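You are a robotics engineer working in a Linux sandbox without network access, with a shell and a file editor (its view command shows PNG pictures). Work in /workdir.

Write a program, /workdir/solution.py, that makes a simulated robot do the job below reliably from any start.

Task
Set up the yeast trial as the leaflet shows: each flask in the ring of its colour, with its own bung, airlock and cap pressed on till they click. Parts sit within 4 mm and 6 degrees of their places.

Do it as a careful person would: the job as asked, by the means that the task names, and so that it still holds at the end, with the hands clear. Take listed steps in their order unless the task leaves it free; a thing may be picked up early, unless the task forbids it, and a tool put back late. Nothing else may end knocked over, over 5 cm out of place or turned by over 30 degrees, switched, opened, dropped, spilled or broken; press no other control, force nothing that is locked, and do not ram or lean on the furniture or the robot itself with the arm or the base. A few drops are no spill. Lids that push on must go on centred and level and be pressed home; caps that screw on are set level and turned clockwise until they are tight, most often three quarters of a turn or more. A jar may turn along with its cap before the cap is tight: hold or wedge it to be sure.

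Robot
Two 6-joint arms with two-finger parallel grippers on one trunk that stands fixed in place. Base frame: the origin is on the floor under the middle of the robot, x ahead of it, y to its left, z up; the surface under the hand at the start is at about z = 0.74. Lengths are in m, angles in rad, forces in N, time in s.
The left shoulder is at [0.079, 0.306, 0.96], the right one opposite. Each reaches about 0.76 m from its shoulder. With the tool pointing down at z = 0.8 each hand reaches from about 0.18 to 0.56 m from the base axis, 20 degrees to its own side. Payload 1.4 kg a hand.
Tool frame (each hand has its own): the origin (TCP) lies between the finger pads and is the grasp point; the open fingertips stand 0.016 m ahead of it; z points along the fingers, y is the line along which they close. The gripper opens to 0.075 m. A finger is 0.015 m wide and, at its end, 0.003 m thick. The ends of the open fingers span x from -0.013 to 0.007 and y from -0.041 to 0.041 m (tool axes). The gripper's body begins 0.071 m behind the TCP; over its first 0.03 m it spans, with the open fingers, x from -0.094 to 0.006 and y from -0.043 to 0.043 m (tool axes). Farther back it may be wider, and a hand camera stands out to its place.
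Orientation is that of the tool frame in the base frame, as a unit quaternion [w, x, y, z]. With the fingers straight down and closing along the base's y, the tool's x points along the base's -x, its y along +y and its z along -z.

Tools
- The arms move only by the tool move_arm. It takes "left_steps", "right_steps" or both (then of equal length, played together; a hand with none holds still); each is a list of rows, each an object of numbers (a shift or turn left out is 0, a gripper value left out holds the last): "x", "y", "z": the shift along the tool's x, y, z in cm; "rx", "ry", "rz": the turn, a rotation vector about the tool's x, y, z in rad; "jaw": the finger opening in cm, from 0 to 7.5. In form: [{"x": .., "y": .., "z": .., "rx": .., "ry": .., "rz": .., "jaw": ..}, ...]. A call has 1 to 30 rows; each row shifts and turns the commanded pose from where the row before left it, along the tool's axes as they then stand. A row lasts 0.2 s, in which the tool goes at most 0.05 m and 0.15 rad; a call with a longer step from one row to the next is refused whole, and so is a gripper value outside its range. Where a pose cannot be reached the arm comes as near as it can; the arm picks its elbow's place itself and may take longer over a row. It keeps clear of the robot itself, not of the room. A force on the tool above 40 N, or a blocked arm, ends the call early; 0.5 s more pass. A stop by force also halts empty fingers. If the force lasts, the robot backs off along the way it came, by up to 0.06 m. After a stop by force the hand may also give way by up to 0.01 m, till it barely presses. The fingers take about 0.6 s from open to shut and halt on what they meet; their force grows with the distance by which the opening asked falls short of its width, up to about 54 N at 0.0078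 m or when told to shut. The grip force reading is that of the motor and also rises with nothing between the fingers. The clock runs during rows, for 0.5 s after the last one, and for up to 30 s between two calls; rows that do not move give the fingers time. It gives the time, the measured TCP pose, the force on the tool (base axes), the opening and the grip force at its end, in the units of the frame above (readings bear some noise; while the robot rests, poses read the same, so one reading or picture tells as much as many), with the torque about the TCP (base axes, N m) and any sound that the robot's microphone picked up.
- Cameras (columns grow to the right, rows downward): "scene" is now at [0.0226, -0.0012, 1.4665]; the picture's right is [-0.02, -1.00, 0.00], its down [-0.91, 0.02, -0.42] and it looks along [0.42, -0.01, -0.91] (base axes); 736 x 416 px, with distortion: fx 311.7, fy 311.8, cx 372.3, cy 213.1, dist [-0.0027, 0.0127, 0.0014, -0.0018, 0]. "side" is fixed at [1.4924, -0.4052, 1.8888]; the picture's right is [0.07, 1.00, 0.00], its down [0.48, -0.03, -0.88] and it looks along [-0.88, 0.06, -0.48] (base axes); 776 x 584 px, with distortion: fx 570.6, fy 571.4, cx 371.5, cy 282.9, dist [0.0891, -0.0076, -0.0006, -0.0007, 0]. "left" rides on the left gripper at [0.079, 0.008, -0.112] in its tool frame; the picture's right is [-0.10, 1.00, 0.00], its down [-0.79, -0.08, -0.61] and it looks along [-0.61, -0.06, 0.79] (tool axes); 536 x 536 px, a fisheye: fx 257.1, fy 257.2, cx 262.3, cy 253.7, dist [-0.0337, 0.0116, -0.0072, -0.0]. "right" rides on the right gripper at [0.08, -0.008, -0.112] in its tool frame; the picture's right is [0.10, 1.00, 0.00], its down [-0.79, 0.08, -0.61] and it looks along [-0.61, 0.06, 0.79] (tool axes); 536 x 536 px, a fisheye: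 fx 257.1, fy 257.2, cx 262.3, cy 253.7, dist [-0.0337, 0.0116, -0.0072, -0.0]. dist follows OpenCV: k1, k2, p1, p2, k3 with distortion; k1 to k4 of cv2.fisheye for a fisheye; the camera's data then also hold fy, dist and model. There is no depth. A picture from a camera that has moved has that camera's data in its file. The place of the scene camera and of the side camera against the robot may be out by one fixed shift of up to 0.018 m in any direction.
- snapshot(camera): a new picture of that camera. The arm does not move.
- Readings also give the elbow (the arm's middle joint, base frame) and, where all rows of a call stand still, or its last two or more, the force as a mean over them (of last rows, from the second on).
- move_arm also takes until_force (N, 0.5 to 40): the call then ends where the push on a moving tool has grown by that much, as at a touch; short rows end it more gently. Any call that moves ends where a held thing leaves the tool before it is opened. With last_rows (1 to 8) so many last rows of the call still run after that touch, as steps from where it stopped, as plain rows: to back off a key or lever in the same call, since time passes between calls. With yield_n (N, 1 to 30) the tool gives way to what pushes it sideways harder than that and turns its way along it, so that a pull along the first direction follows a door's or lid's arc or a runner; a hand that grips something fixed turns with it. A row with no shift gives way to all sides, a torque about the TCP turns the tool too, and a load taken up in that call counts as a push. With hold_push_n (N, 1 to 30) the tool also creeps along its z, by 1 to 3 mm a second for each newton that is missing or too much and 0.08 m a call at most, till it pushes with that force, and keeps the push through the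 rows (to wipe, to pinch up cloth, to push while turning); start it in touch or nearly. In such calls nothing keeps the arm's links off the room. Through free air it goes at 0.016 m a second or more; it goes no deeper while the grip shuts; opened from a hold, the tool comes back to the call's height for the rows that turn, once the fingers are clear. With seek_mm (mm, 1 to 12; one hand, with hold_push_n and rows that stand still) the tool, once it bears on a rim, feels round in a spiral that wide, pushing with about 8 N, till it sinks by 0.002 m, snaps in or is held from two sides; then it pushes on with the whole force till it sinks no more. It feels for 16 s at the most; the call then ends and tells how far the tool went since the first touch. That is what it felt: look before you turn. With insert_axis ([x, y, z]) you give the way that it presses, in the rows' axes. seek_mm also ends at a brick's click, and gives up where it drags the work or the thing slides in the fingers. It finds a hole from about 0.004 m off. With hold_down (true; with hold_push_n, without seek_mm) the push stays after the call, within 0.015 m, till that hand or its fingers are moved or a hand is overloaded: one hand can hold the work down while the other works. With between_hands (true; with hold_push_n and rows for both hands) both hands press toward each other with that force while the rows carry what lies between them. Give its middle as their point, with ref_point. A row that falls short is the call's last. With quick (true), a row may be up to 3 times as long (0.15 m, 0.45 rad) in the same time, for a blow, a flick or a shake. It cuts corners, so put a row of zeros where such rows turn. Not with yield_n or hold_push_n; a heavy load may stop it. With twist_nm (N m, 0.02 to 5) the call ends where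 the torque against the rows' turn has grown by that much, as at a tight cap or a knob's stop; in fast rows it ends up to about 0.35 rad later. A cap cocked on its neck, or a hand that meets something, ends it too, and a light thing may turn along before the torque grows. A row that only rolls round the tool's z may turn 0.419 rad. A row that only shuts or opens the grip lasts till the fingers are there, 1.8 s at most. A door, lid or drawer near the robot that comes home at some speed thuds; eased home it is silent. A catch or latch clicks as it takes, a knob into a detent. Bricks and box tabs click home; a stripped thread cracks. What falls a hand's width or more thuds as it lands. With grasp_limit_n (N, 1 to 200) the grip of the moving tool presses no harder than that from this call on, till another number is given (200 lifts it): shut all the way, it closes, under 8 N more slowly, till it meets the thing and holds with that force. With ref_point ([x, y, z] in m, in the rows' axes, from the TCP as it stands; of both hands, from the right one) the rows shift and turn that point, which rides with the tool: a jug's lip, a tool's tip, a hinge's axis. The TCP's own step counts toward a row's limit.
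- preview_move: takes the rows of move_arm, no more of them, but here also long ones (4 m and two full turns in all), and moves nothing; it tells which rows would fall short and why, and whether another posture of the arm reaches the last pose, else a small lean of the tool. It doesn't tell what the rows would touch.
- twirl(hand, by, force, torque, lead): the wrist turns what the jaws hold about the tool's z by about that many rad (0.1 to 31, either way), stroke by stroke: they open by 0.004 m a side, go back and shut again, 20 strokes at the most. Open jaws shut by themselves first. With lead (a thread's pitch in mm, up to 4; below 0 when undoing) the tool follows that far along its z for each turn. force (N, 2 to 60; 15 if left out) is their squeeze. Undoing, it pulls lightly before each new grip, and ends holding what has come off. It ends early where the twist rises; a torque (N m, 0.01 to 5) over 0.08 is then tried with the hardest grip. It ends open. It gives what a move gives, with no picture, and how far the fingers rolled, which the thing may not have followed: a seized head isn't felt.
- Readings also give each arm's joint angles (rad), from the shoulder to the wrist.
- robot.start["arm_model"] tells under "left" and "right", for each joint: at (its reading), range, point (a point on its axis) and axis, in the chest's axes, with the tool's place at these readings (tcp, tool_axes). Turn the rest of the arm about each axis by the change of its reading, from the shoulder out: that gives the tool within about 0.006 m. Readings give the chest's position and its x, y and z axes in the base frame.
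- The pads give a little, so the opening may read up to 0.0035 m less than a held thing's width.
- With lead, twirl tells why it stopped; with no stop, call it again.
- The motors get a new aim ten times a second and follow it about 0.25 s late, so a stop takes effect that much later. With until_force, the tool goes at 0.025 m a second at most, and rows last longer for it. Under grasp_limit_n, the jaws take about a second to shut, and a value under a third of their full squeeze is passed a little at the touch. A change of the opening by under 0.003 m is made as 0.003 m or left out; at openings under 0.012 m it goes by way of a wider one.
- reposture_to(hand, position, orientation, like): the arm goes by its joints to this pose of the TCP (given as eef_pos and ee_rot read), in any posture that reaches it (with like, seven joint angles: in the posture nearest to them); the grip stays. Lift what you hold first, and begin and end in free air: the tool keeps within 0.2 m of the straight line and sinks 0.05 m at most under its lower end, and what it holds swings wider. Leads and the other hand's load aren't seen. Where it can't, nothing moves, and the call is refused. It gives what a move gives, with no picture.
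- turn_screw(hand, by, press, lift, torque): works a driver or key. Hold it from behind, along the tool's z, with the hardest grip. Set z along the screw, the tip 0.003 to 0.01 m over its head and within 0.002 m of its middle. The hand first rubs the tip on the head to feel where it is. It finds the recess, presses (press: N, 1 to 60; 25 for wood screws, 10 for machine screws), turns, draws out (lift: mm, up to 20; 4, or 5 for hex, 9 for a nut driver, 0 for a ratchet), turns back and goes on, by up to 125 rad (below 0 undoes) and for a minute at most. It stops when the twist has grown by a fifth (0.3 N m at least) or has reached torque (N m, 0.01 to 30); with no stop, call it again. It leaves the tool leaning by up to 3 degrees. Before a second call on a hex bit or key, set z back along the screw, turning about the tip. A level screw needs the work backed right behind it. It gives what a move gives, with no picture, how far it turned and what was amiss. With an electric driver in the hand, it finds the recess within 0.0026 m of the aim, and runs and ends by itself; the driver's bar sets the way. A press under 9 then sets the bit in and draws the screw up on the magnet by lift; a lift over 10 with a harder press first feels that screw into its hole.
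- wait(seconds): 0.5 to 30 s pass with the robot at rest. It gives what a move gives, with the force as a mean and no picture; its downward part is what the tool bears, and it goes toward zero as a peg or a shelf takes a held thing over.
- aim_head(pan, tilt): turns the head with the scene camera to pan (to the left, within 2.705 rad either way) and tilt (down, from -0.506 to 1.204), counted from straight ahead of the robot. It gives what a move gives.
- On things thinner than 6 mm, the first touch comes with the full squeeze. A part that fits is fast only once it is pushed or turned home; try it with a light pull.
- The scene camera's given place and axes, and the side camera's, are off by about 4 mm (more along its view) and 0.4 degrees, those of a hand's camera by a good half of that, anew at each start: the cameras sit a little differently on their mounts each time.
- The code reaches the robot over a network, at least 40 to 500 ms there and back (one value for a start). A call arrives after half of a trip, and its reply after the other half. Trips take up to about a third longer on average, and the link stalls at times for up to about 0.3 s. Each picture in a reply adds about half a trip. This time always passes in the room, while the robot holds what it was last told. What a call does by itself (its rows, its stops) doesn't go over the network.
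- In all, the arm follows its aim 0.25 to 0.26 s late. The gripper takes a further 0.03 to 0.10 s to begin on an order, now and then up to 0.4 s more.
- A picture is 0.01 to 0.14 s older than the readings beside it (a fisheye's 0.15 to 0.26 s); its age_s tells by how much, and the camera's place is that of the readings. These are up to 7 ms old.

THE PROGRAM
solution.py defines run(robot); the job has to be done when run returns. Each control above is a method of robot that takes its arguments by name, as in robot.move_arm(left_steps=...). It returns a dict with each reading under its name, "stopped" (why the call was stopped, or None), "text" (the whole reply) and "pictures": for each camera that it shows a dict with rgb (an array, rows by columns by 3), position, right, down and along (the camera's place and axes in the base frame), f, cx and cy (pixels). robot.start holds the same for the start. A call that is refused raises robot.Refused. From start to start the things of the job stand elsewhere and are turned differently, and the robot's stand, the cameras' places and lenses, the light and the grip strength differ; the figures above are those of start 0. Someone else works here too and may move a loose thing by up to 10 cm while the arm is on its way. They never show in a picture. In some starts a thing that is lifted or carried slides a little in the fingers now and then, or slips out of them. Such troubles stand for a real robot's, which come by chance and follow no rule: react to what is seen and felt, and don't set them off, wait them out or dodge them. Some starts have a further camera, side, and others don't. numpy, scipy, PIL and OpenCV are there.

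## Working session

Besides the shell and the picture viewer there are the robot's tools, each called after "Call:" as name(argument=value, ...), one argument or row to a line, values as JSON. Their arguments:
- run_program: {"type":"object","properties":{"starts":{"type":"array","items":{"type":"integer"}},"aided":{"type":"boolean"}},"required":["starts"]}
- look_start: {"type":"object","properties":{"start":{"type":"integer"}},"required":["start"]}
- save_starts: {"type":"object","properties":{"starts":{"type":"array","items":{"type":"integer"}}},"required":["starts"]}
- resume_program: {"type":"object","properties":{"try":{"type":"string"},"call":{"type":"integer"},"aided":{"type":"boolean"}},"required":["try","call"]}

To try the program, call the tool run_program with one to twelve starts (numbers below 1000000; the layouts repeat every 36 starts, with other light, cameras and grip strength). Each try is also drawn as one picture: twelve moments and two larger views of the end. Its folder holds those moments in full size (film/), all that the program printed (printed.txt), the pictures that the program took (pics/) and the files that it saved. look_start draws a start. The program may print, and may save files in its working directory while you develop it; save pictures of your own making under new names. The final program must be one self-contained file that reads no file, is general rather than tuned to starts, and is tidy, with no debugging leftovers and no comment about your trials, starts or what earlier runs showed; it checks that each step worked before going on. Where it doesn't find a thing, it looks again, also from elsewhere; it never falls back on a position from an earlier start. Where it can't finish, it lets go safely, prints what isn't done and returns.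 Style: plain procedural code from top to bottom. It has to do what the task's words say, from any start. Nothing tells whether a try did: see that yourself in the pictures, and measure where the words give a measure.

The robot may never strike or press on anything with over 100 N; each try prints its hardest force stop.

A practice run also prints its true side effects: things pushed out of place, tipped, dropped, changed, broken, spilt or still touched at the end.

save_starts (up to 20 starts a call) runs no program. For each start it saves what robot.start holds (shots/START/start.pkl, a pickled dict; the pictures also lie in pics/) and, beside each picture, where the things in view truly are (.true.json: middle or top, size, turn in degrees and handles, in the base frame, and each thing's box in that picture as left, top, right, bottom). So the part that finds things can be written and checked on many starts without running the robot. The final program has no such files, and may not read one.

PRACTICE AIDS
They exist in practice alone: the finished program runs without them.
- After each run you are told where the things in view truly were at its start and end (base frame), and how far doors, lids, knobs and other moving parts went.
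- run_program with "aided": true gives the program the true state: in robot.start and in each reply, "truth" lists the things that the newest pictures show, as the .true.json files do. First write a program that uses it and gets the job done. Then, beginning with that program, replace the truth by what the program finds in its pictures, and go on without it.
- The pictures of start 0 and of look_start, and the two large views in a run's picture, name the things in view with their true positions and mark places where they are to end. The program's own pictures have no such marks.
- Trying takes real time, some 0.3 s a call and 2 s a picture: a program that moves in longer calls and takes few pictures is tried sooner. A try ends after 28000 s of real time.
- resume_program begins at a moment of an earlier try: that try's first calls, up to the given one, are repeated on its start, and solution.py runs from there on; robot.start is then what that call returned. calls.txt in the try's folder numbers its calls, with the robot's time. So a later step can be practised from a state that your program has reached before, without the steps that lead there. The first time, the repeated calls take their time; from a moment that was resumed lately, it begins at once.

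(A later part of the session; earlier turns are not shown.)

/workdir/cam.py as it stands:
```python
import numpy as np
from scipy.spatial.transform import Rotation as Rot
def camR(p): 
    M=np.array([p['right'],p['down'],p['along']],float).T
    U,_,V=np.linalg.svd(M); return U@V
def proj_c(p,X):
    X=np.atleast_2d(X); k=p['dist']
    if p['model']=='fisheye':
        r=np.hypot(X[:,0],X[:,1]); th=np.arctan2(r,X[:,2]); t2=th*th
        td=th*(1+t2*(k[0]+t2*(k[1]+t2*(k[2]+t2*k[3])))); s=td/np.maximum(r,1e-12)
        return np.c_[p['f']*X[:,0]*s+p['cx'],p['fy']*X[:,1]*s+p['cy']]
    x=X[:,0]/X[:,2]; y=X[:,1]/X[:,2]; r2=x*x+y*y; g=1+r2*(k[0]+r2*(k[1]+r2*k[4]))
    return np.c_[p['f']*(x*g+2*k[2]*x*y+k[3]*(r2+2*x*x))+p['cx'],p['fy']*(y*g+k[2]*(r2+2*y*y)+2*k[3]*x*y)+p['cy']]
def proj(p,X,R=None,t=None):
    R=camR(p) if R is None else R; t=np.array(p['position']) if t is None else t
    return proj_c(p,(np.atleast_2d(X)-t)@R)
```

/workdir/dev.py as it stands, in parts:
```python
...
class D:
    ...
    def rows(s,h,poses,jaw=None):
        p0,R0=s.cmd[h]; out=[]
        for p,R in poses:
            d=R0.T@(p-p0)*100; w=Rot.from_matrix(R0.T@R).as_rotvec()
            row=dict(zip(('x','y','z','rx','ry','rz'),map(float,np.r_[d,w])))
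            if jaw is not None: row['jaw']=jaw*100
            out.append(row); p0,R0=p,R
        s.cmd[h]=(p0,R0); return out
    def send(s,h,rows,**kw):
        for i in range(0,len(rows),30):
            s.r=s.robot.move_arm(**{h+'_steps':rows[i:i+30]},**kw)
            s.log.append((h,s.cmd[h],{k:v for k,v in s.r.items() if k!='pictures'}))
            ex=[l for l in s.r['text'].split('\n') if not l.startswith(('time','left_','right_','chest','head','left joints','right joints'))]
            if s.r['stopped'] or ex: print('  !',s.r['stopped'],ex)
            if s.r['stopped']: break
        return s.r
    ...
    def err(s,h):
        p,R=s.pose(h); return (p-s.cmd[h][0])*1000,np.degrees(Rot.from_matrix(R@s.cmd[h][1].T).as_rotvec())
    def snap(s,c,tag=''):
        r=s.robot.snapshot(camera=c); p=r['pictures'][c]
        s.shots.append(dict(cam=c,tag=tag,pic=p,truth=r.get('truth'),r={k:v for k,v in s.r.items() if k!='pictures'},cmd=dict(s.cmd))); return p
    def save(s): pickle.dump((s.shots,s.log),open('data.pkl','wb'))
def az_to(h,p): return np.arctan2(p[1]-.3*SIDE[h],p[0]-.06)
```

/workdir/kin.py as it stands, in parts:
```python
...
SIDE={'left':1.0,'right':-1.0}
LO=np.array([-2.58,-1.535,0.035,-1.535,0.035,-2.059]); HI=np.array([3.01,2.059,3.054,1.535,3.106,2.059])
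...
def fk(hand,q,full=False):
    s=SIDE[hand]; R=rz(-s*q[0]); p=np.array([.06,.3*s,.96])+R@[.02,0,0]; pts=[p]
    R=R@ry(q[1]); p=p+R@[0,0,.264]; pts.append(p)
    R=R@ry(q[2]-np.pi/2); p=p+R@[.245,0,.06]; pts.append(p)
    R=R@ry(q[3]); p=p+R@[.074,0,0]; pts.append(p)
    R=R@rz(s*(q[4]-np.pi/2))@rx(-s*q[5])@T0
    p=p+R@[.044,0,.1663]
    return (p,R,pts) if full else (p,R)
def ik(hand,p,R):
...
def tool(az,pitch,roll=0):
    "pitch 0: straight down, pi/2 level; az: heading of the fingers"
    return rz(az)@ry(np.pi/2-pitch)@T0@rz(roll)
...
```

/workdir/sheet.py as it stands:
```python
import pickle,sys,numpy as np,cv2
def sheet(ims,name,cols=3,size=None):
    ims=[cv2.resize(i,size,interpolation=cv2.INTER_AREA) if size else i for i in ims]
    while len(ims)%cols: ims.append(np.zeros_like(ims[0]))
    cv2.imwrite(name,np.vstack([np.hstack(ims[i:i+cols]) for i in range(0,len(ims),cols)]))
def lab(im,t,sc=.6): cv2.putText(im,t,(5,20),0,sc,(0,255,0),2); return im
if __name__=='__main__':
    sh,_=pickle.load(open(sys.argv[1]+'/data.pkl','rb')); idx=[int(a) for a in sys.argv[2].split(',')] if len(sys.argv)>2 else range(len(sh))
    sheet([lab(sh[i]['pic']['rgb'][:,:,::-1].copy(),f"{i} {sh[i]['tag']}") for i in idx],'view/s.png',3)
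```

View /workdir/view/s.png

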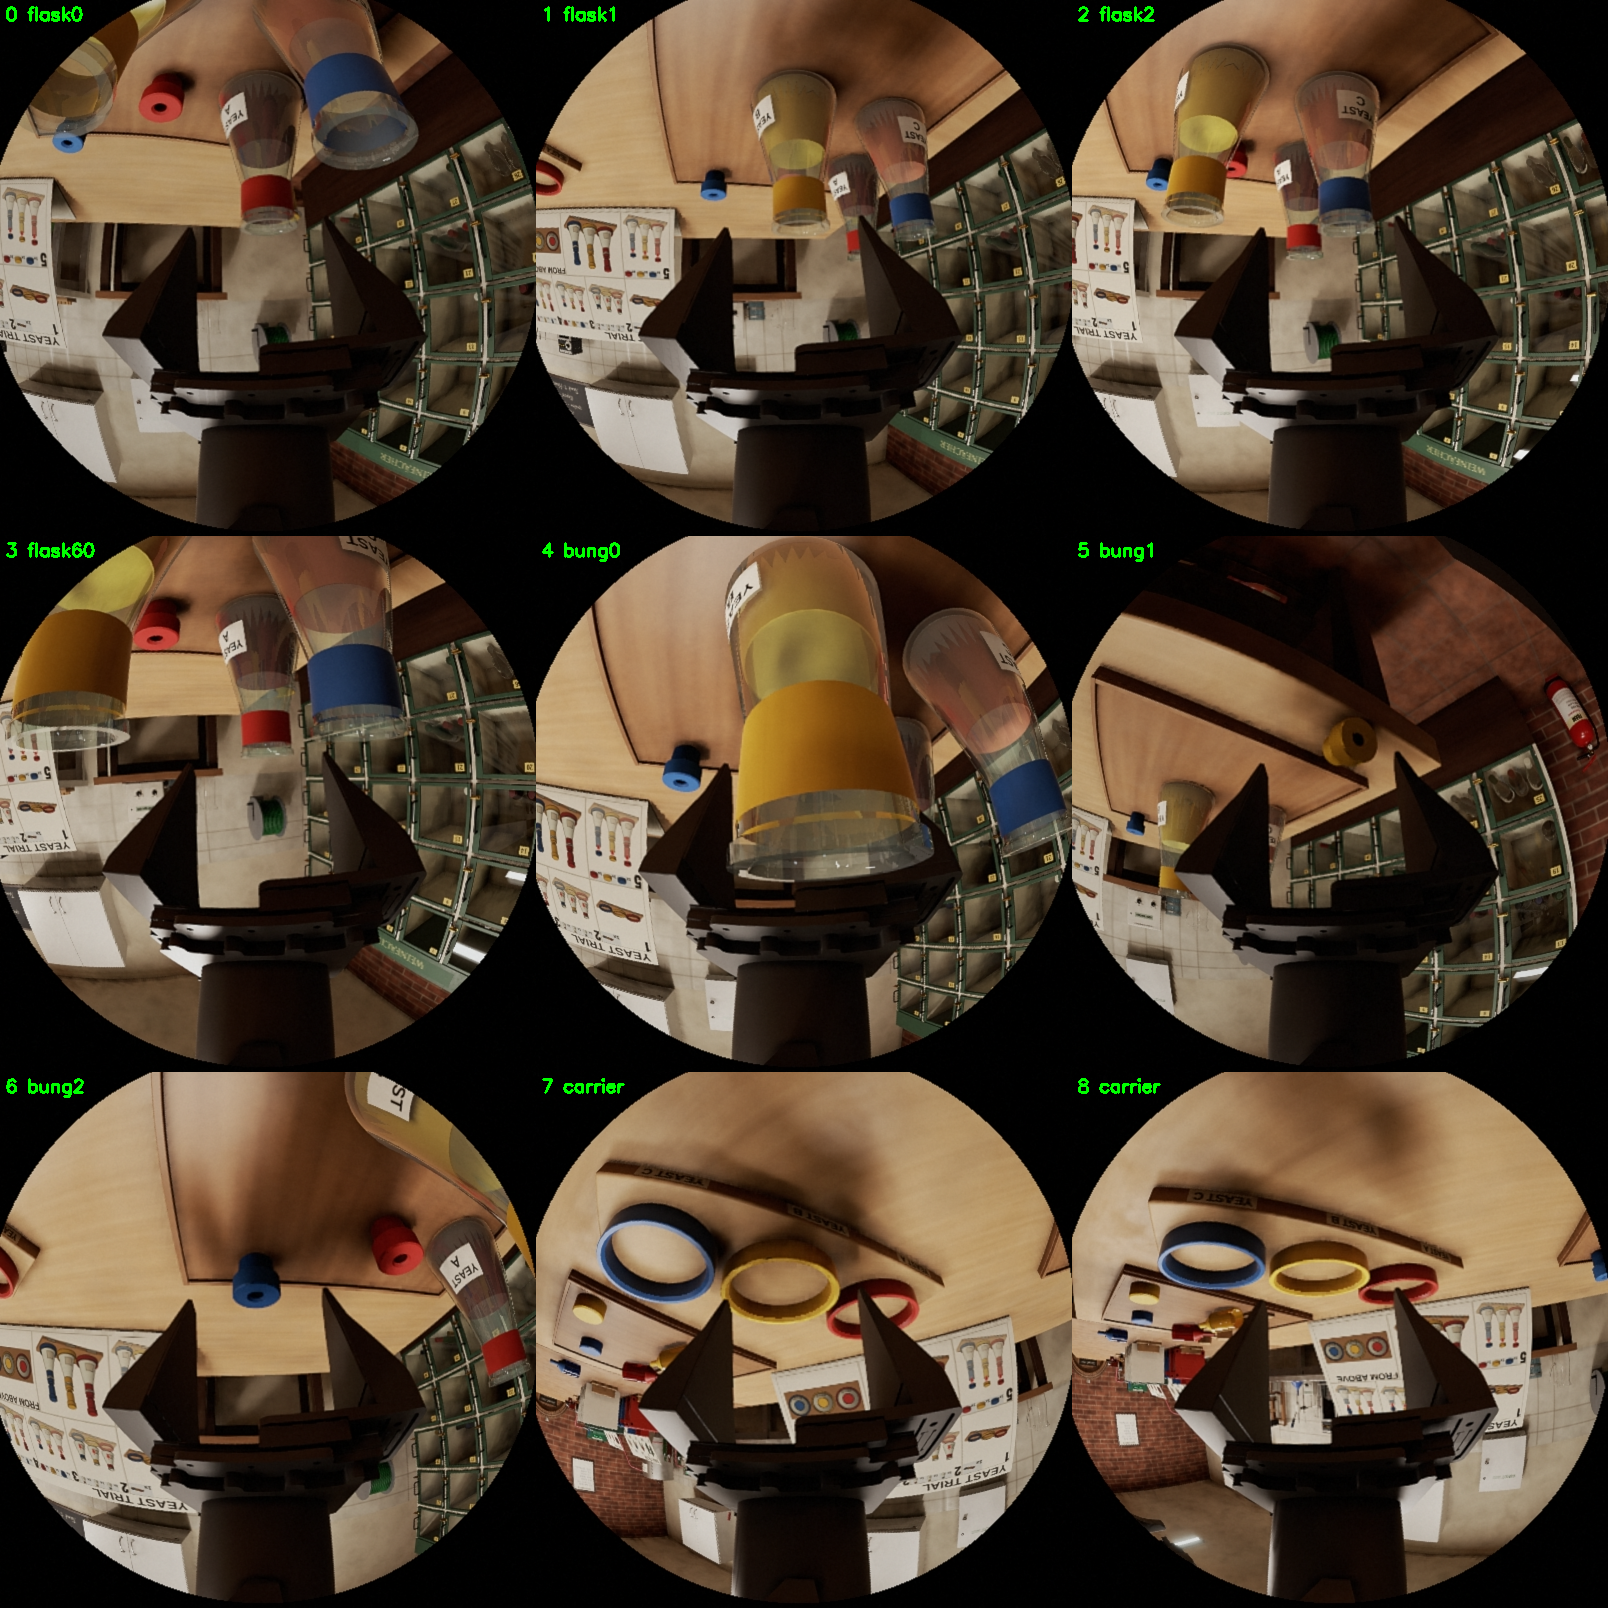

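```bash
cd /workdir; cat >> dev.py <<'E'
def okq(q,m=.05): return q is not None and np.all(q>LO+m) and np.all(q<HI-m) and q[2]>.55
def jmove(d,h,p,R,hold=1,**kw):
    q0=ik(h,*d.cmd[h]); q1=ik(h,np.array(p),R)
    P=[fk(h,q0+(q1-q0)*t) for t in np.linspace(0,1,41)]
    n=max(sum(np.linalg.norm(a[0]-b[0]) for a,b in zip(P,P[1:]))/.035,sum(Rot.from_matrix(a[1].T@b[1]).magnitude() for a,b in zip(P,P[1:]))/.11)
    n=int(np.ceil(n))+1
    P=[fk(h,q0+(q1-q0)*t) for t in np.arange(1,n+1)/n]
    return d.send(h,d.rows(h,P+[P[-1]]*hold),**kw)
E
cat > solution.py <<'E'
import sys; sys.path.insert(0,'/workdir')
from dev import *
def run(robot):
    d=D(robot); T=robot.start['truth']; rng=np.random.default_rng(1)
    K=np.array([t['centre'] for t in T if t['name']=='flask carrier'][0])
    for h in ('right','left'):
        s=SIDE[h]; o='left' if h=='right' else 'right'
        jmove(d,o,[.22,-.5*s,.98],tool(-.7*s,0))
        n=0
        while n<36:
            tgt=np.array([rng.uniform(.35,.6),s*rng.uniform(-.05,.35),.75])
            p=np.array([rng.uniform(.25,.62),s*rng.uniform(0,.45),rng.uniform(.92,.99) if h=='left' else rng.uniform(.86,.99)])
            pit=np.radians(rng.uniform(-15,50)); az=az_to(h,p)+rng.uniform(-1,1)
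            R=tool(az,pit,rng.uniform(-.2,.2)); q=ik(h,p,R)
            if not okq(q,.1): continue
            c=p+R@[.079,0,-.112]; al=R@[-.61,0,.79]
            if c[0]<.24 or c[2]<.93 or np.dot(al,tgt-c)/np.linalg.norm(tgt-c)<.75: continue
            q0=ik(h,*d.cmd[h])
            if min(fk(h,q0+(q-q0)*t)[0][2] for t in np.linspace(0,1,10))<(.91 if h=='left' else .85): continue
            jmove(d,h,p,R); print(h,n,q,d.err(h)); d.snap(h,f'{h}{n}'); n+=1
    d.save()
E
```

```text
(no output)
```

Call:
run_program(
  starts=[18,22,30],
  aided=true,
)

```text
start 18: the program ran to its end; ended at 235 s after 146 calls; force stops 0; side effects: none; picture: runs/005_start18/film.png
truly, at the start (base frame, m): flask carrier middle [0.478, 0.043, 0.755], turned -153.0 degrees; trial flask middle [0.571, 0.52, 0.809], turned -14.0 degrees; trial flask middle [0.469, 0.419, 0.809], turned -13.0 degrees; trial flask middle [0.471, 0.516, 0.809], turned -94.0 degrees; bored bung middle [0.568, 0.439, 0.765], turned -58.0 degrees; airlock middle [0.519, -0.288, 0.765], turned 128.0 degrees; dust cap middle [0.616, -0.215, 0.757], turned 72.0 degrees; bored bung middle [0.29, 0.507, 0.755], turned -75.0 degrees; airlock middle [0.509, -0.178, 0.765], turned 167.0 degrees; dust cap middle [0.376, -0.135, 0.757], turned -157.0 degrees; bored bung middle [0.613, 0.348, 0.765], turned -61.0 degrees; airlock middle [0.376, -0.517, 0.756], turned -99.0 degrees; dust cap middle [0.405, -0.266, 0.757], turned -180.0 degrees; parts board middle [0.486, 0.433, 0.746], turned -94.0 degrees; parts board middle [0.497, -0.239, 0.759], turned -91.0 degrees
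truly, at the end (base frame, m): flask carrier middle [0.478, 0.043, 0.755], turned -153.0 degrees; trial flask middle [0.571, 0.52, 0.809], turned -14.0 degrees; trial flask middle [0.469, 0.419, 0.809], turned -13.0 degrees; trial flask middle [0.471, 0.516, 0.809], turned -94.0 degrees; bored bung middle [0.568, 0.439, 0.765], turned -58.0 degrees; airlock middle [0.519, -0.288, 0.765], turned 128.0 degrees; dust cap middle [0.616, -0.215, 0.757], turned 72.0 degrees; bored bung middle [0.29, 0.507, 0.755], turned -75.0 degrees; airlock middle [0.509, -0.178, 0.765], turned 167.0 degrees; dust cap middle [0.376, -0.135, 0.757], turned -157.0 degrees; bored bung middle [0.613, 0.348, 0.765], turned -61.0 degrees; airlock middle [0.376, -0.517, 0.756], turned -99.0 degrees; dust cap middle [0.405, -0.266, 0.757], turned -180.0 degrees; parts board middle [0.486, 0.433, 0.746], turned -94.0 degrees; filter sheet middle [0.525, -0.687, 0.81], turned -90.0 degrees; filter sheet middle [0.525, -0.725, 0.81], turned -90.0 degrees
3, -0.8162,  0.46  ]), array([0.2021, 0.1432, 0.3361]))
left 17 [ 0.1822  0.0792  1.718   1.0337  1.5235 -0.2094] (array([-0.1911, -0.6468, -0.4458]), array([ 0.39  ,  0.2641, -0.4414]))
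left 18 [0.5865 0.1613 1.695  0.7126 1.4829 0.0365] (array([-1.0079,  1.4662, -0.2237]), array([ 0.3186, -0.0158, -0.0179]))
left 19 [0.3739 0.2122 1.803  0.9044 1.6375 0.3576] (array([ 2.5947, -2.6019,  2.7827]), array([-0.466 , -0.6583, -0.3459]))
left 20 [-0.3332  0.3867  1.376   1.1335  1.2904 -0.8227] (array([-0.188 , -0.7879,  2.3476]), array([ 0.3148, -0.4071,  0.2751]))
left 21 [-0.5278  0.1059  1.8078  0.8273  1.0589 -1.0394] (array([-0.0311, -1.7095, -1.8092]), array([0.0184, 0.558 , 0.0537]))
left 22 [ 0.1105  0.1058  1.7719  0.9549  1.5387 -0.0412] (array([-1.729 , -1.0152, -0.4256]), array([-0.1821, -0.078 , -0.2169]))
left 23 [0.4398 0.4494 1.4933 0.964  1.57   0.011 ] (array([-0.3672,  1.0497,  1.3826]), array([-0.2806, -0.5114,  0.0256]))
left 24 [ 0.382   0.2026  1.7675  1.0332  1.509  -0.2611] (array([ 0.2342,  0.0729, -1.3714]), array([ 0.2041, -0.0563,  0.1596]))
left 25 [ 0.2878 -0.1758  2.2709  0.3055  1.5038 -0.1788] (array([-0.0476, -0.7095, -0.2929]), array([ 0.3269,  0.097 , -0.4869]))
left 26 [-0.1629  0.4669  1.3607  1.2601  1.5046 -0.8834] (array([ 0.7896, -1.4532,  0.9867]), array([ 0.1776, -0.568 ,  0.0355]))
left 27 [ 0.7005  0.186   1.66    1.3467  1.6147 -0.832 ] (array([ 0.5542, -1.6029, -0.4136]), array([-0.1   ,  0.1014, -0.0153]))
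left 28 [ 0.6108  0.389   1.4283  0.6829  1.6273 -0.0576] (array([-2.3291, -1.0982,  1.0046]), array([ 0.0465,  0.0131, -0.4022]))
left 29 [0.2805 0.0814 1.8004 1.0045 1.6064 0.1804] (array([ 1.7195, -2.0667,  0.1469]), array([ 0.1309, -0.1363, -0.2886]))
left 30 [0.2963 0.7159 1.0541 1.122  1.6521 0.2193] (array([ 0.2437, -1.9571,  2.1746]), array([-0.3595, -0.5064, -0.2704]))
left 31 [ 0.0836  0.6313  1.2654  1.4048  1.6317 -0.2918] (array([ 1.2732, -1.7695, -2.653 ]), array([0.2797, 0.1069, 0.1433]))
left 32 [0.2372 0.3089 1.4145 1.2071 1.6335 0.4492] (array([ 0.287 ,  0.9693, -1.953 ]), array([0.208 , 0.217 , 0.0853]))
left 33 [ 0.2965 -0.1853  2.0974  0.6098  1.861   0.2976] (array([-0.3959, -0.422 , -0.212 ]), array([-0.0902,  0.5747,  0.0445]))
left 34 [-0.2526  0.4666  1.5282  0.7668  0.9636 -0.984 ] (array([ 0.7148, -1.3335,  1.6543]), array([ 0.1379, -0.1781,  0.0622]))
left 35 [-0.1511  0.1591  1.6147  1.2724  1.6745  0.6718] (array([ 1.2446, -0.1681, -1.7156]), array([ 0.1112, -0.1479, -0.2709]))

start 22: the program ran to its end; ended at 201 s after 146 calls; force stops 0; side effects: none; picture: runs/005_start22/film.png
truly, at the start (base frame, m): flask carrier middle [0.505, 0.002, 0.755], turned 6.0 degrees; trial flask middle [0.553, 0.277, 0.809], turned -180.0 degrees; trial flask middle [0.45, 0.245, 0.809], turned -85.0 degrees; trial flask middle [0.435, 0.408, 0.809], turned -85.0 degrees; bored bung middle [0.433, 0.332, 0.765], turned -80.0 degrees; airlock middle [0.604, -0.306, 0.765], turned -160.0 degrees; dust cap middle [0.418, -0.216, 0.757], turned -95.0 degrees; bored bung middle [0.325, 0.405, 0.765], turned -112.0 degrees; airlock middle [0.452, -0.227, 0.765], turned -2.0 degrees; dust cap middle [0.344, -0.195,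 0.757], turned -96.0 degrees; bored bung middle [0.319, 0.338, 0.765], turned -49.0 degrees; airlock middle [0.575, -0.396, 0.765], turned 143.0 degrees; dust cap middle [0.409, -0.281, 0.757], turned -13.0 degrees; parts board middle [0.463, 0.328, 0.746], turned -85.0 degrees; parts board middle [0.466, -0.297, 0.759], turned -95.0 degrees
truly, at the end (base frame, m): flask carrier middle [0.505, 0.002, 0.755], turned 6.0 degrees; trial flask middle [0.553, 0.277, 0.809], turned -180.0 degrees; trial flask middle [0.45, 0.245, 0.809], turned -85.0 degrees; trial flask middle [0.435, 0.408, 0.809], turned -85.0 degrees; bored bung middle [0.433, 0.332, 0.765], turned -80.0 degrees; airlock middle [0.604, -0.306, 0.765], turned -160.0 degrees; dust cap middle [0.418, -0.216, 0.757], turned -95.0 degrees; bored bung middle [0.325, 0.405, 0.765], turned -112.0 degrees; airlock middle [0.452, -0.227, 0.765], turned -2.0 degrees; dust cap middle [0.344, -0.195, 0.757], turned -96.0 degrees; bored bung middle [0.319, 0.338, 0.765], turned -49.0 degrees; airlock middle [0.575, -0.396, 0.765], turned 143.0 degrees; dust cap middle [0.409, -0.281, 0.757], turned -13.0 degrees; parts board middle [0.463, 0.328, 0.746], turned -85.0 degrees; parts board middle [0.466, -0.297, 0.759], turned -95.0 degrees; filter sheet middle [0.525, -0.737, 0.81], turned -90.0 degrees
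3,  0.1838,  1.46  ]), array([-0.0212,  0.0176,  0.3358]))
left 17 [ 0.1822  0.0792  1.718   1.0337  1.5235 -0.2094] (array([-0.5911, -0.8468,  0.3542]), array([ 0.4656,  0.2466, -0.202 ]))
left 18 [0.5865 0.1613 1.695  0.7126 1.4829 0.0365] (array([0.1921, 1.5662, 0.7763]), array([ 0.2269, -0.2119,  0.1164]))
left 19 [0.3739 0.2122 1.803  0.9044 1.6375 0.3576] (array([ 1.1947, -3.3019,  1.6827]), array([-0.4778, -0.3161, -0.2352]))
left 20 [-0.3332  0.3867  1.376   1.1335  1.2904 -0.8227] (array([ 1.312 , -0.4879,  1.5476]), array([ 0.4673, -0.1925,  0.4219]))
left 21 [-0.5278  0.1059  1.8078  0.8273  1.0589 -1.0394] (array([ 0.8689, -1.7095, -2.2092]), array([-0.3593,  0.7018,  0.1869]))
left 22 [ 0.1105  0.1058  1.7719  0.9549  1.5387 -0.0412] (array([-0.929 , -1.0152, -1.2256]), array([-0.1731,  0.2631, -0.1115]))
left 23 [0.4398 0.4494 1.4933 0.964  1.57   0.011 ] (array([-0.6672,  2.8497,  2.4826]), array([-0.0837, -0.2052, -0.0816]))
left 24 [ 0.382   0.2026  1.7675  1.0332  1.509  -0.2611] (array([ 0.8342, -0.6271, -1.3714]), array([ 0.2321, -0.3054,  0.2837]))
left 25 [ 0.2878 -0.1758  2.2709  0.3055  1.5038 -0.1788] (array([-1.1476, -2.0095,  0.1071]), array([ 0.1679,  0.1615, -0.0466]))
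left 26 [-0.1629  0.4669  1.3607  1.2601  1.5046 -0.8834] (array([ 0.1896, -2.6532,  0.1867]), array([-0.1574, -0.442 ,  0.3433]))
left 27 [ 0.7005  0.186   1.66    1.3467  1.6147 -0.832 ] (array([ 1.5542, -2.4029, -0.6136]), array([-0.3452,  0.343 , -0.0855]))
left 28 [ 0.6108  0.389   1.4283  0.6829  1.6273 -0.0576] (array([-1.8291, -0.5982,  0.8046]), array([ 0.0812,  0.1162, -0.4093]))
left 29 [0.2805 0.0814 1.8004 1.0045 1.6064 0.1804] (array([ 4.0195, -2.4667,  0.5469]), array([ 0.1401, -0.2512, -0.4007]))
left 30 [0.2963 0.7159 1.0541 1.122  1.6521 0.2193] (array([0.3437, 0.1429, 2.7746]), array([-0.1217, -0.1582, -0.2341]))
left 31 [ 0.0836  0.6313  1.2654  1.4048  1.6317 -0.2918] (array([ 1.1732,  0.3305, -4.053 ]), array([0.1987, 0.238 , 0.2674]))
left 32 [0.2372 0.3089 1.4145 1.2071 1.6335 0.4492] (array([ 0.087 ,  0.0693, -1.853 ]), array([ 0.0959,  0.5545, -0.2814]))
left 33 [ 0.2965 -0.1853  2.0974  0.6098  1.861   0.2976] (array([ 1.5041, -1.122 , -1.012 ]), array([-0.2208,  0.3111,  0.11  ]))
left 34 [-0.2526  0.4666  1.5282  0.7668  0.9636 -0.984 ] (array([1.2148, 0.3665, 2.2543]), array([ 0.1914, -0.3205,  0.114 ]))
left 35 [-0.1511  0.1591  1.6147  1.2724  1.6745  0.6718] (array([ 3.2446, -1.1681, -0.3156]), array([-0.1968, -0.0348, -0.1711]))

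start 30: the program ran to its end; ended at 277 s after 146 calls; force stops 0; side effects: none; picture: runs/005_start30/film.png
truly, at the start (base frame, m): flask carrier middle [0.458, 0.013, 0.755], turned 153.0 degrees; trial flask middle [0.548, 0.258, 0.809], turned 131.0 degrees; trial flask middle [0.449, 0.259, 0.809], turned -93.0 degrees; trial flask middle [0.457, 0.423, 0.809], turned -93.0 degrees; bored bung middle [0.338, 0.236, 0.765], turned 117.0 degrees; airlock middle [0.441, -0.244, 0.765], turned -87.0 degrees; dust cap middle [0.451, -0.278, 0.757], turned 13.0 degrees; bored bung middle [0.536, 0.41, 0.765], turned 112.0 degrees; airlock middle [0.578, -0.31, 0.765], turned 12.0 degrees; dust cap middle [0.595, -0.213, 0.757], turned 67.0 degrees; bored bung middle [0.351, 0.332, 0.765], turned 2.0 degrees; airlock middle [0.599, -0.406, 0.765], turned 41.0 degrees; dust cap middle [0.376, -0.348, 0.757], turned -111.0 degrees; parts board middle [0.473, 0.34, 0.746], turned -93.0 degrees; parts board middle [0.482, -0.334, 0.759], turned -81.0 degrees; filter sheet middle [0.525, -0.737, 0.81], turned -90.0 degrees
truly, at the end (base frame, m): flask carrier middle [0.458, 0.013, 0.755], turned 153.0 degrees; trial flask middle [0.548, 0.258, 0.809], turned 131.0 degrees; trial flask middle [0.449, 0.259, 0.809], turned -93.0 degrees; trial flask middle [0.457, 0.423, 0.809], turned -93.0 degrees; bored bung middle [0.338, 0.236, 0.765], turned 117.0 degrees; airlock middle [0.441, -0.244, 0.765], turned -87.0 degrees; dust cap middle [0.451, -0.278, 0.757], turned 13.0 degrees; bored bung middle [0.536, 0.41, 0.765], turned 112.0 degrees; airlock middle [0.578, -0.31, 0.765], turned 12.0 degrees; dust cap middle [0.595,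 -0.213, 0.757], turned 67.0 degrees; bored bung middle [0.351, 0.332, 0.765], turned 2.0 degrees; airlock middle [0.599, -0.406, 0.765], turned 41.0 degrees; dust cap middle [0.376, -0.348, 0.757], turned -111.0 degrees; parts board middle [0.473, 0.34, 0.746], turned -93.0 degrees; parts board middle [0.482, -0.334, 0.759], turned -81.0 degrees; filter sheet middle [0.525, -0.737, 0.81], turned -90.0 degrees
-0.7503,  1.1838, -0.24  ]), array([0.2669, 0.2369, 0.5906]))
left 17 [ 0.1822  0.0792  1.718   1.0337  1.5235 -0.2094] (array([ 0.9089, -1.1468, -1.0458]), array([ 0.128 ,  0.2005, -0.3636]))
left 18 [0.5865 0.1613 1.695  0.7126 1.4829 0.0365] (array([1.4921, 1.7662, 0.9763]), array([-0.0295, -0.2843,  0.0411]))
left 19 [0.3739 0.2122 1.803  0.9044 1.6375 0.3576] (array([ 1.4947, -2.0019,  1.3827]), array([-0.5925, -0.5431, -0.2464]))
left 20 [-0.3332  0.3867  1.376   1.1335  1.2904 -0.8227] (array([0.712 , 0.1121, 1.3476]), array([ 0.3787, -0.169 ,  0.2927]))
left 21 [-0.5278  0.1059  1.8078  0.8273  1.0589 -1.0394] (array([ 0.3689, -0.7095, -1.1092]), array([0.0532, 0.4259, 0.1976]))
left 22 [ 0.1105  0.1058  1.7719  0.9549  1.5387 -0.0412] (array([-0.329 , -0.1152, -2.3256]), array([-0.2596,  0.3824, -0.2443]))
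left 23 [0.4398 0.4494 1.4933 0.964  1.57   0.011 ] (array([ 0.1328, -0.4503,  1.1826]), array([-0.0353,  0.0172, -0.0877]))
left 24 [ 0.382   0.2026  1.7675  1.0332  1.509  -0.2611] (array([-0.0658, -2.4271, -0.8714]), array([ 0.4132, -0.125 ,  0.2834]))
left 25 [ 0.2878 -0.1758  2.2709  0.3055  1.5038 -0.1788] (array([ 0.2524, -1.4095, -0.2929]), array([ 0.5919,  0.2932, -0.39  ]))
left 26 [-0.1629  0.4669  1.3607  1.2601  1.5046 -0.8834] (array([-0.5104, -2.5532,  1.2867]), array([-0.1743, -0.1905,  0.1208]))
left 27 [ 0.7005  0.186   1.66    1.3467  1.6147 -0.832 ] (array([ 1.6542, -1.6029, -1.1136]), array([-0.3406,  0.1702,  0.233 ]))
left 28 [ 0.6108  0.389   1.4283  0.6829  1.6273 -0.0576] (array([-1.6291, -0.7982,  1.0046]), array([-0.0238, -0.083 , -0.2923]))
left 29 [0.2805 0.0814 1.8004 1.0045 1.6064 0.1804] (array([ 2.6195, -2.1667, -0.3531]), array([ 0.2565,  0.1   , -0.271 ]))
left 30 [0.2963 0.7159 1.0541 1.122  1.6521 0.2193] (array([0.3437, 0.1429, 2.0746]), array([-0.0232, -0.1629, -0.1056]))
left 31 [ 0.0836  0.6313  1.2654  1.4048  1.6317 -0.2918] (array([ 1.7732, -1.1695, -2.453 ]), array([ 0.2581, -0.0052,  0.1408]))
left 32 [0.2372 0.3089 1.4145 1.2071 1.6335 0.4492] (array([ 1.687 ,  0.8693, -1.053 ]), array([ 0.0957,  0.4419, -0.1675]))
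left 33 [ 0.2965 -0.1853  2.0974  0.6098  1.861   0.2976] (array([ 0.9041, -1.022 , -0.312 ]), array([-0.1504,  0.3112,  0.2556]))
left 34 [-0.2526  0.4666  1.5282  0.7668  0.9636 -0.984 ] (array([-0.7852, -1.6335,  1.0543]), array([ 0.1589, -0.23  , -0.0802]))
left 35 [-0.1511  0.1591  1.6147  1.2724  1.6745  0.6718] (array([ 2.0446, -0.5681, -1.2156]), array([0.0032, 0.0417, 0.0977]))
```

```bash
cd /workdir; cat > crops.py <<'E'
import pickle,sys,numpy as np,cv2
from cam import *
from sheet import *
def rect(p,target,fov,n=320,up=(0,0,1)):
    "upright pinhole view toward target"
    R=camR(p); a=np.array(target)-p['position']; a/=np.linalg.norm(a); r=np.cross(a,up); r/=np.linalg.norm(r); dn=np.cross(a,r)
    g=(np.arange(n)-n/2+.5)/n*2*np.tan(fov/2); X=a+g[None,:,None]*r+g[:,None,None]*dn
    u=proj_c(p,X.reshape(-1,3)@R).reshape(n,n,2).astype(np.float32)
    return cv2.remap(p['rgb'][:,:,::-1],u[...,0],u[...,1],cv2.INTER_CUBIC)
def ray(p,uv):
    uv=np.atleast_2d(np.array(uv,float)); x=(uv[:,0]-p['cx'])/p['f']; y=(uv[:,1]-p['cy'])/p['fy']; td=np.hypot(x,y); th=td.copy(); k=p['dist']
    for _ in range(6): t2=th*th; th=td/(1+t2*(k[0]+t2*(k[1]+t2*(k[2]+t2*k[3]))))
    s=np.sin(th)/np.maximum(td,1e-9); return np.c_[x*s,y*s,np.cos(th)]
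if __name__=='__main__':
    out=[]
    for name in ('airlock','dust cap','bored bung'):
        c=[]
        for run in ('005_start18','005_start22','005_start30'):
            sh,_=pickle.load(open(f'runs/{run}/data.pkl','rb'))
            for s in sh:
                for t in s['truth']:
                    if t['name']==name and 'box' in t:
                        b=t['box']; dist=np.linalg.norm(np.array(t['centre'])-s['pic']['position'])
                        if min(b)>20 and b[2]<510 and b[3]<240: c.append((dist,s['pic'],b,max(t['size'])))
        c.sort(key=lambda a:a[0])
        for dist,p,b,sz in c[:10 if name=='airlock' else 5]:
            tg=p['position']+camR(p)@ray(p,[(b[0]+b[2])/2,(b[1]+b[3])/2])[0]
            out.append(lab(rect(p,tg,sz*1.4/dist),'%.3f'%dist))
    sheet(out,'view/s.png',5)
E
python3 crops.py
```

```text
Traceback (most recent call last):
  File "/workdir/crops.py", line 29, in <module>
    sheet(out,'view/s.png',5)
    ~~~~~^^^^^^^^^^^^^^^^^^^^
  File "/workdir/sheet.py", line 5, in sheet
    cv2.imwrite(name,np.vstack([np.hstack(ims[i:i+cols]) for i in range(0,len(ims),cols)]))
                     ~~~~~~~~~^^^^^^^^^^^^^^^^^^^^^^^^^^^^^^^^^^^^^^^^^^^^^^^^^^^^^^^^^^^^
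    return _nx.concatenate(arrs, 0, dtype=dtype, casting=casting)
           ~~~~~~~~~~~~~~~^^^^^^^^^^^^^^^^^^^^^^^^^^^^^^^^^^^^^^^
ValueError: need at least one array to concatenate
```

View /workdir/view/s.png

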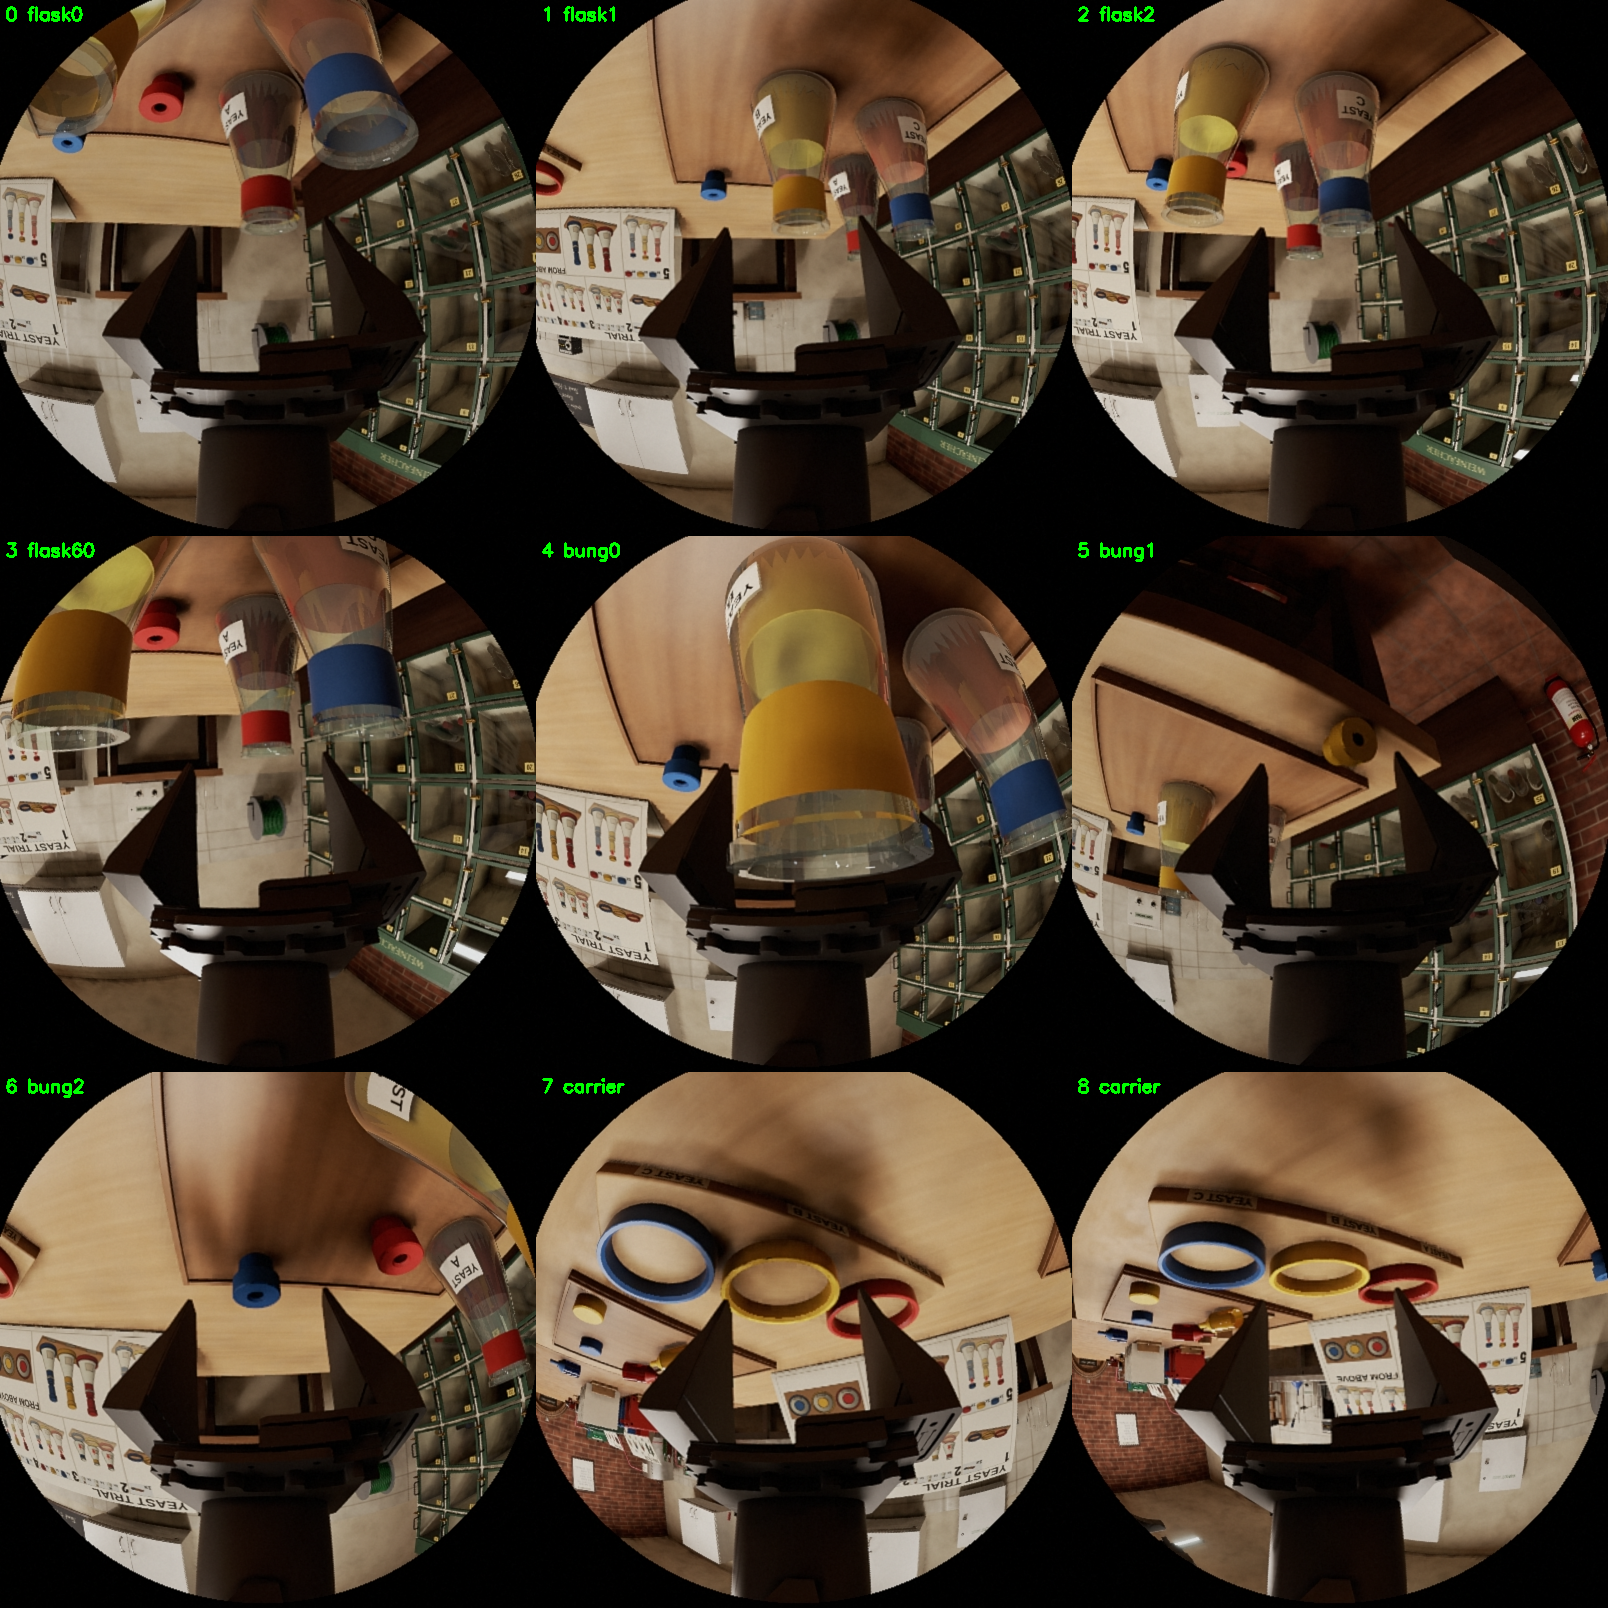

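```bash
cd /workdir; ls runs/005_start18/pics | head -5; python3 - <<'E'
from crops import *
out=[]
for name in ('airlock','dust cap','bored bung'):
    c=[]
    for run in ('005_start18','005_start22','005_start30'):
        sh,_=pickle.load(open(f'runs/{run}/data.pkl','rb'))
        for s in sh:
            for t in s['truth']:
                if t['name']==name:
                    u=proj(s['pic'],t['centre'])[0]; dist=np.linalg.norm(np.array(t['centre'])-s['pic']['position'])
                    if 60<u[0]<470 and 50<u[1]<200: c.append((dist,s['pic'],t))
    c.sort(key=lambda a:a[0])
    for dist,p,t in c[:8 if name=='airlock' else 2]:
        out.append(lab(rect(p,t['centre'],max(t['size'])*1.1/dist+.12),'%.3f'%dist))
sheet(out,'view/s.png',4)
E
```

```text
000_left.json
000_left.png
000_right.json
000_right.png
000_scene.json
```

View /workdir/view/s.png

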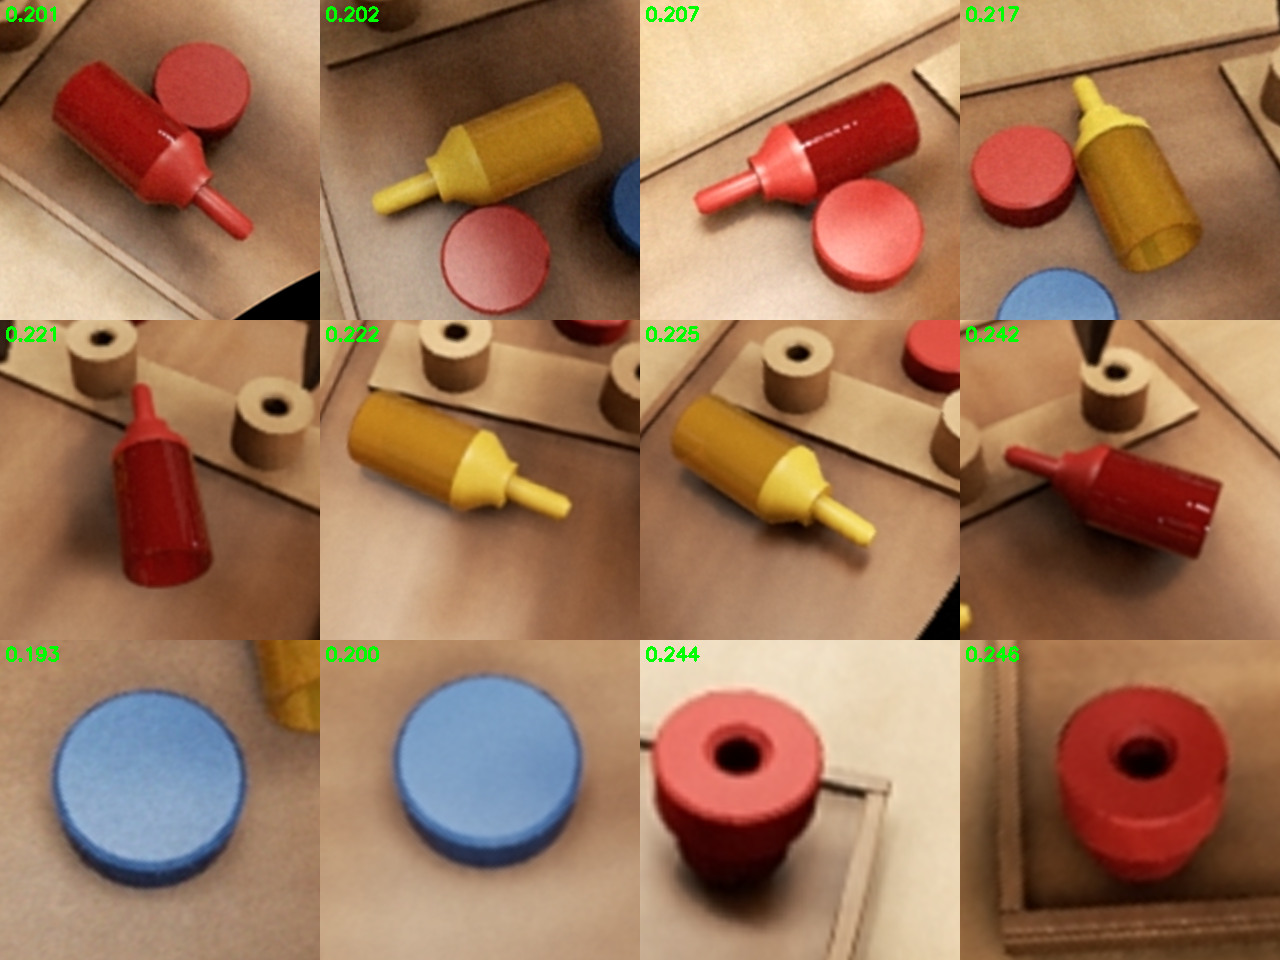

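```bash
cd /workdir; python3 - <<'E'
from sheet import *
import pickle
ims=[]
for s in range(36):
    d=pickle.load(open(f'shots/{s}/start.pkl','rb'))
    ims.append(lab(cv2.resize(d['pictures']['right' if s%2==0 else 'left']['rgb'][20:320,18:518,::-1],(320,192),interpolation=cv2.INTER_AREA),str(s)))
sheet(ims,'view/s.png',6)
E
```

```text
(no output)
```

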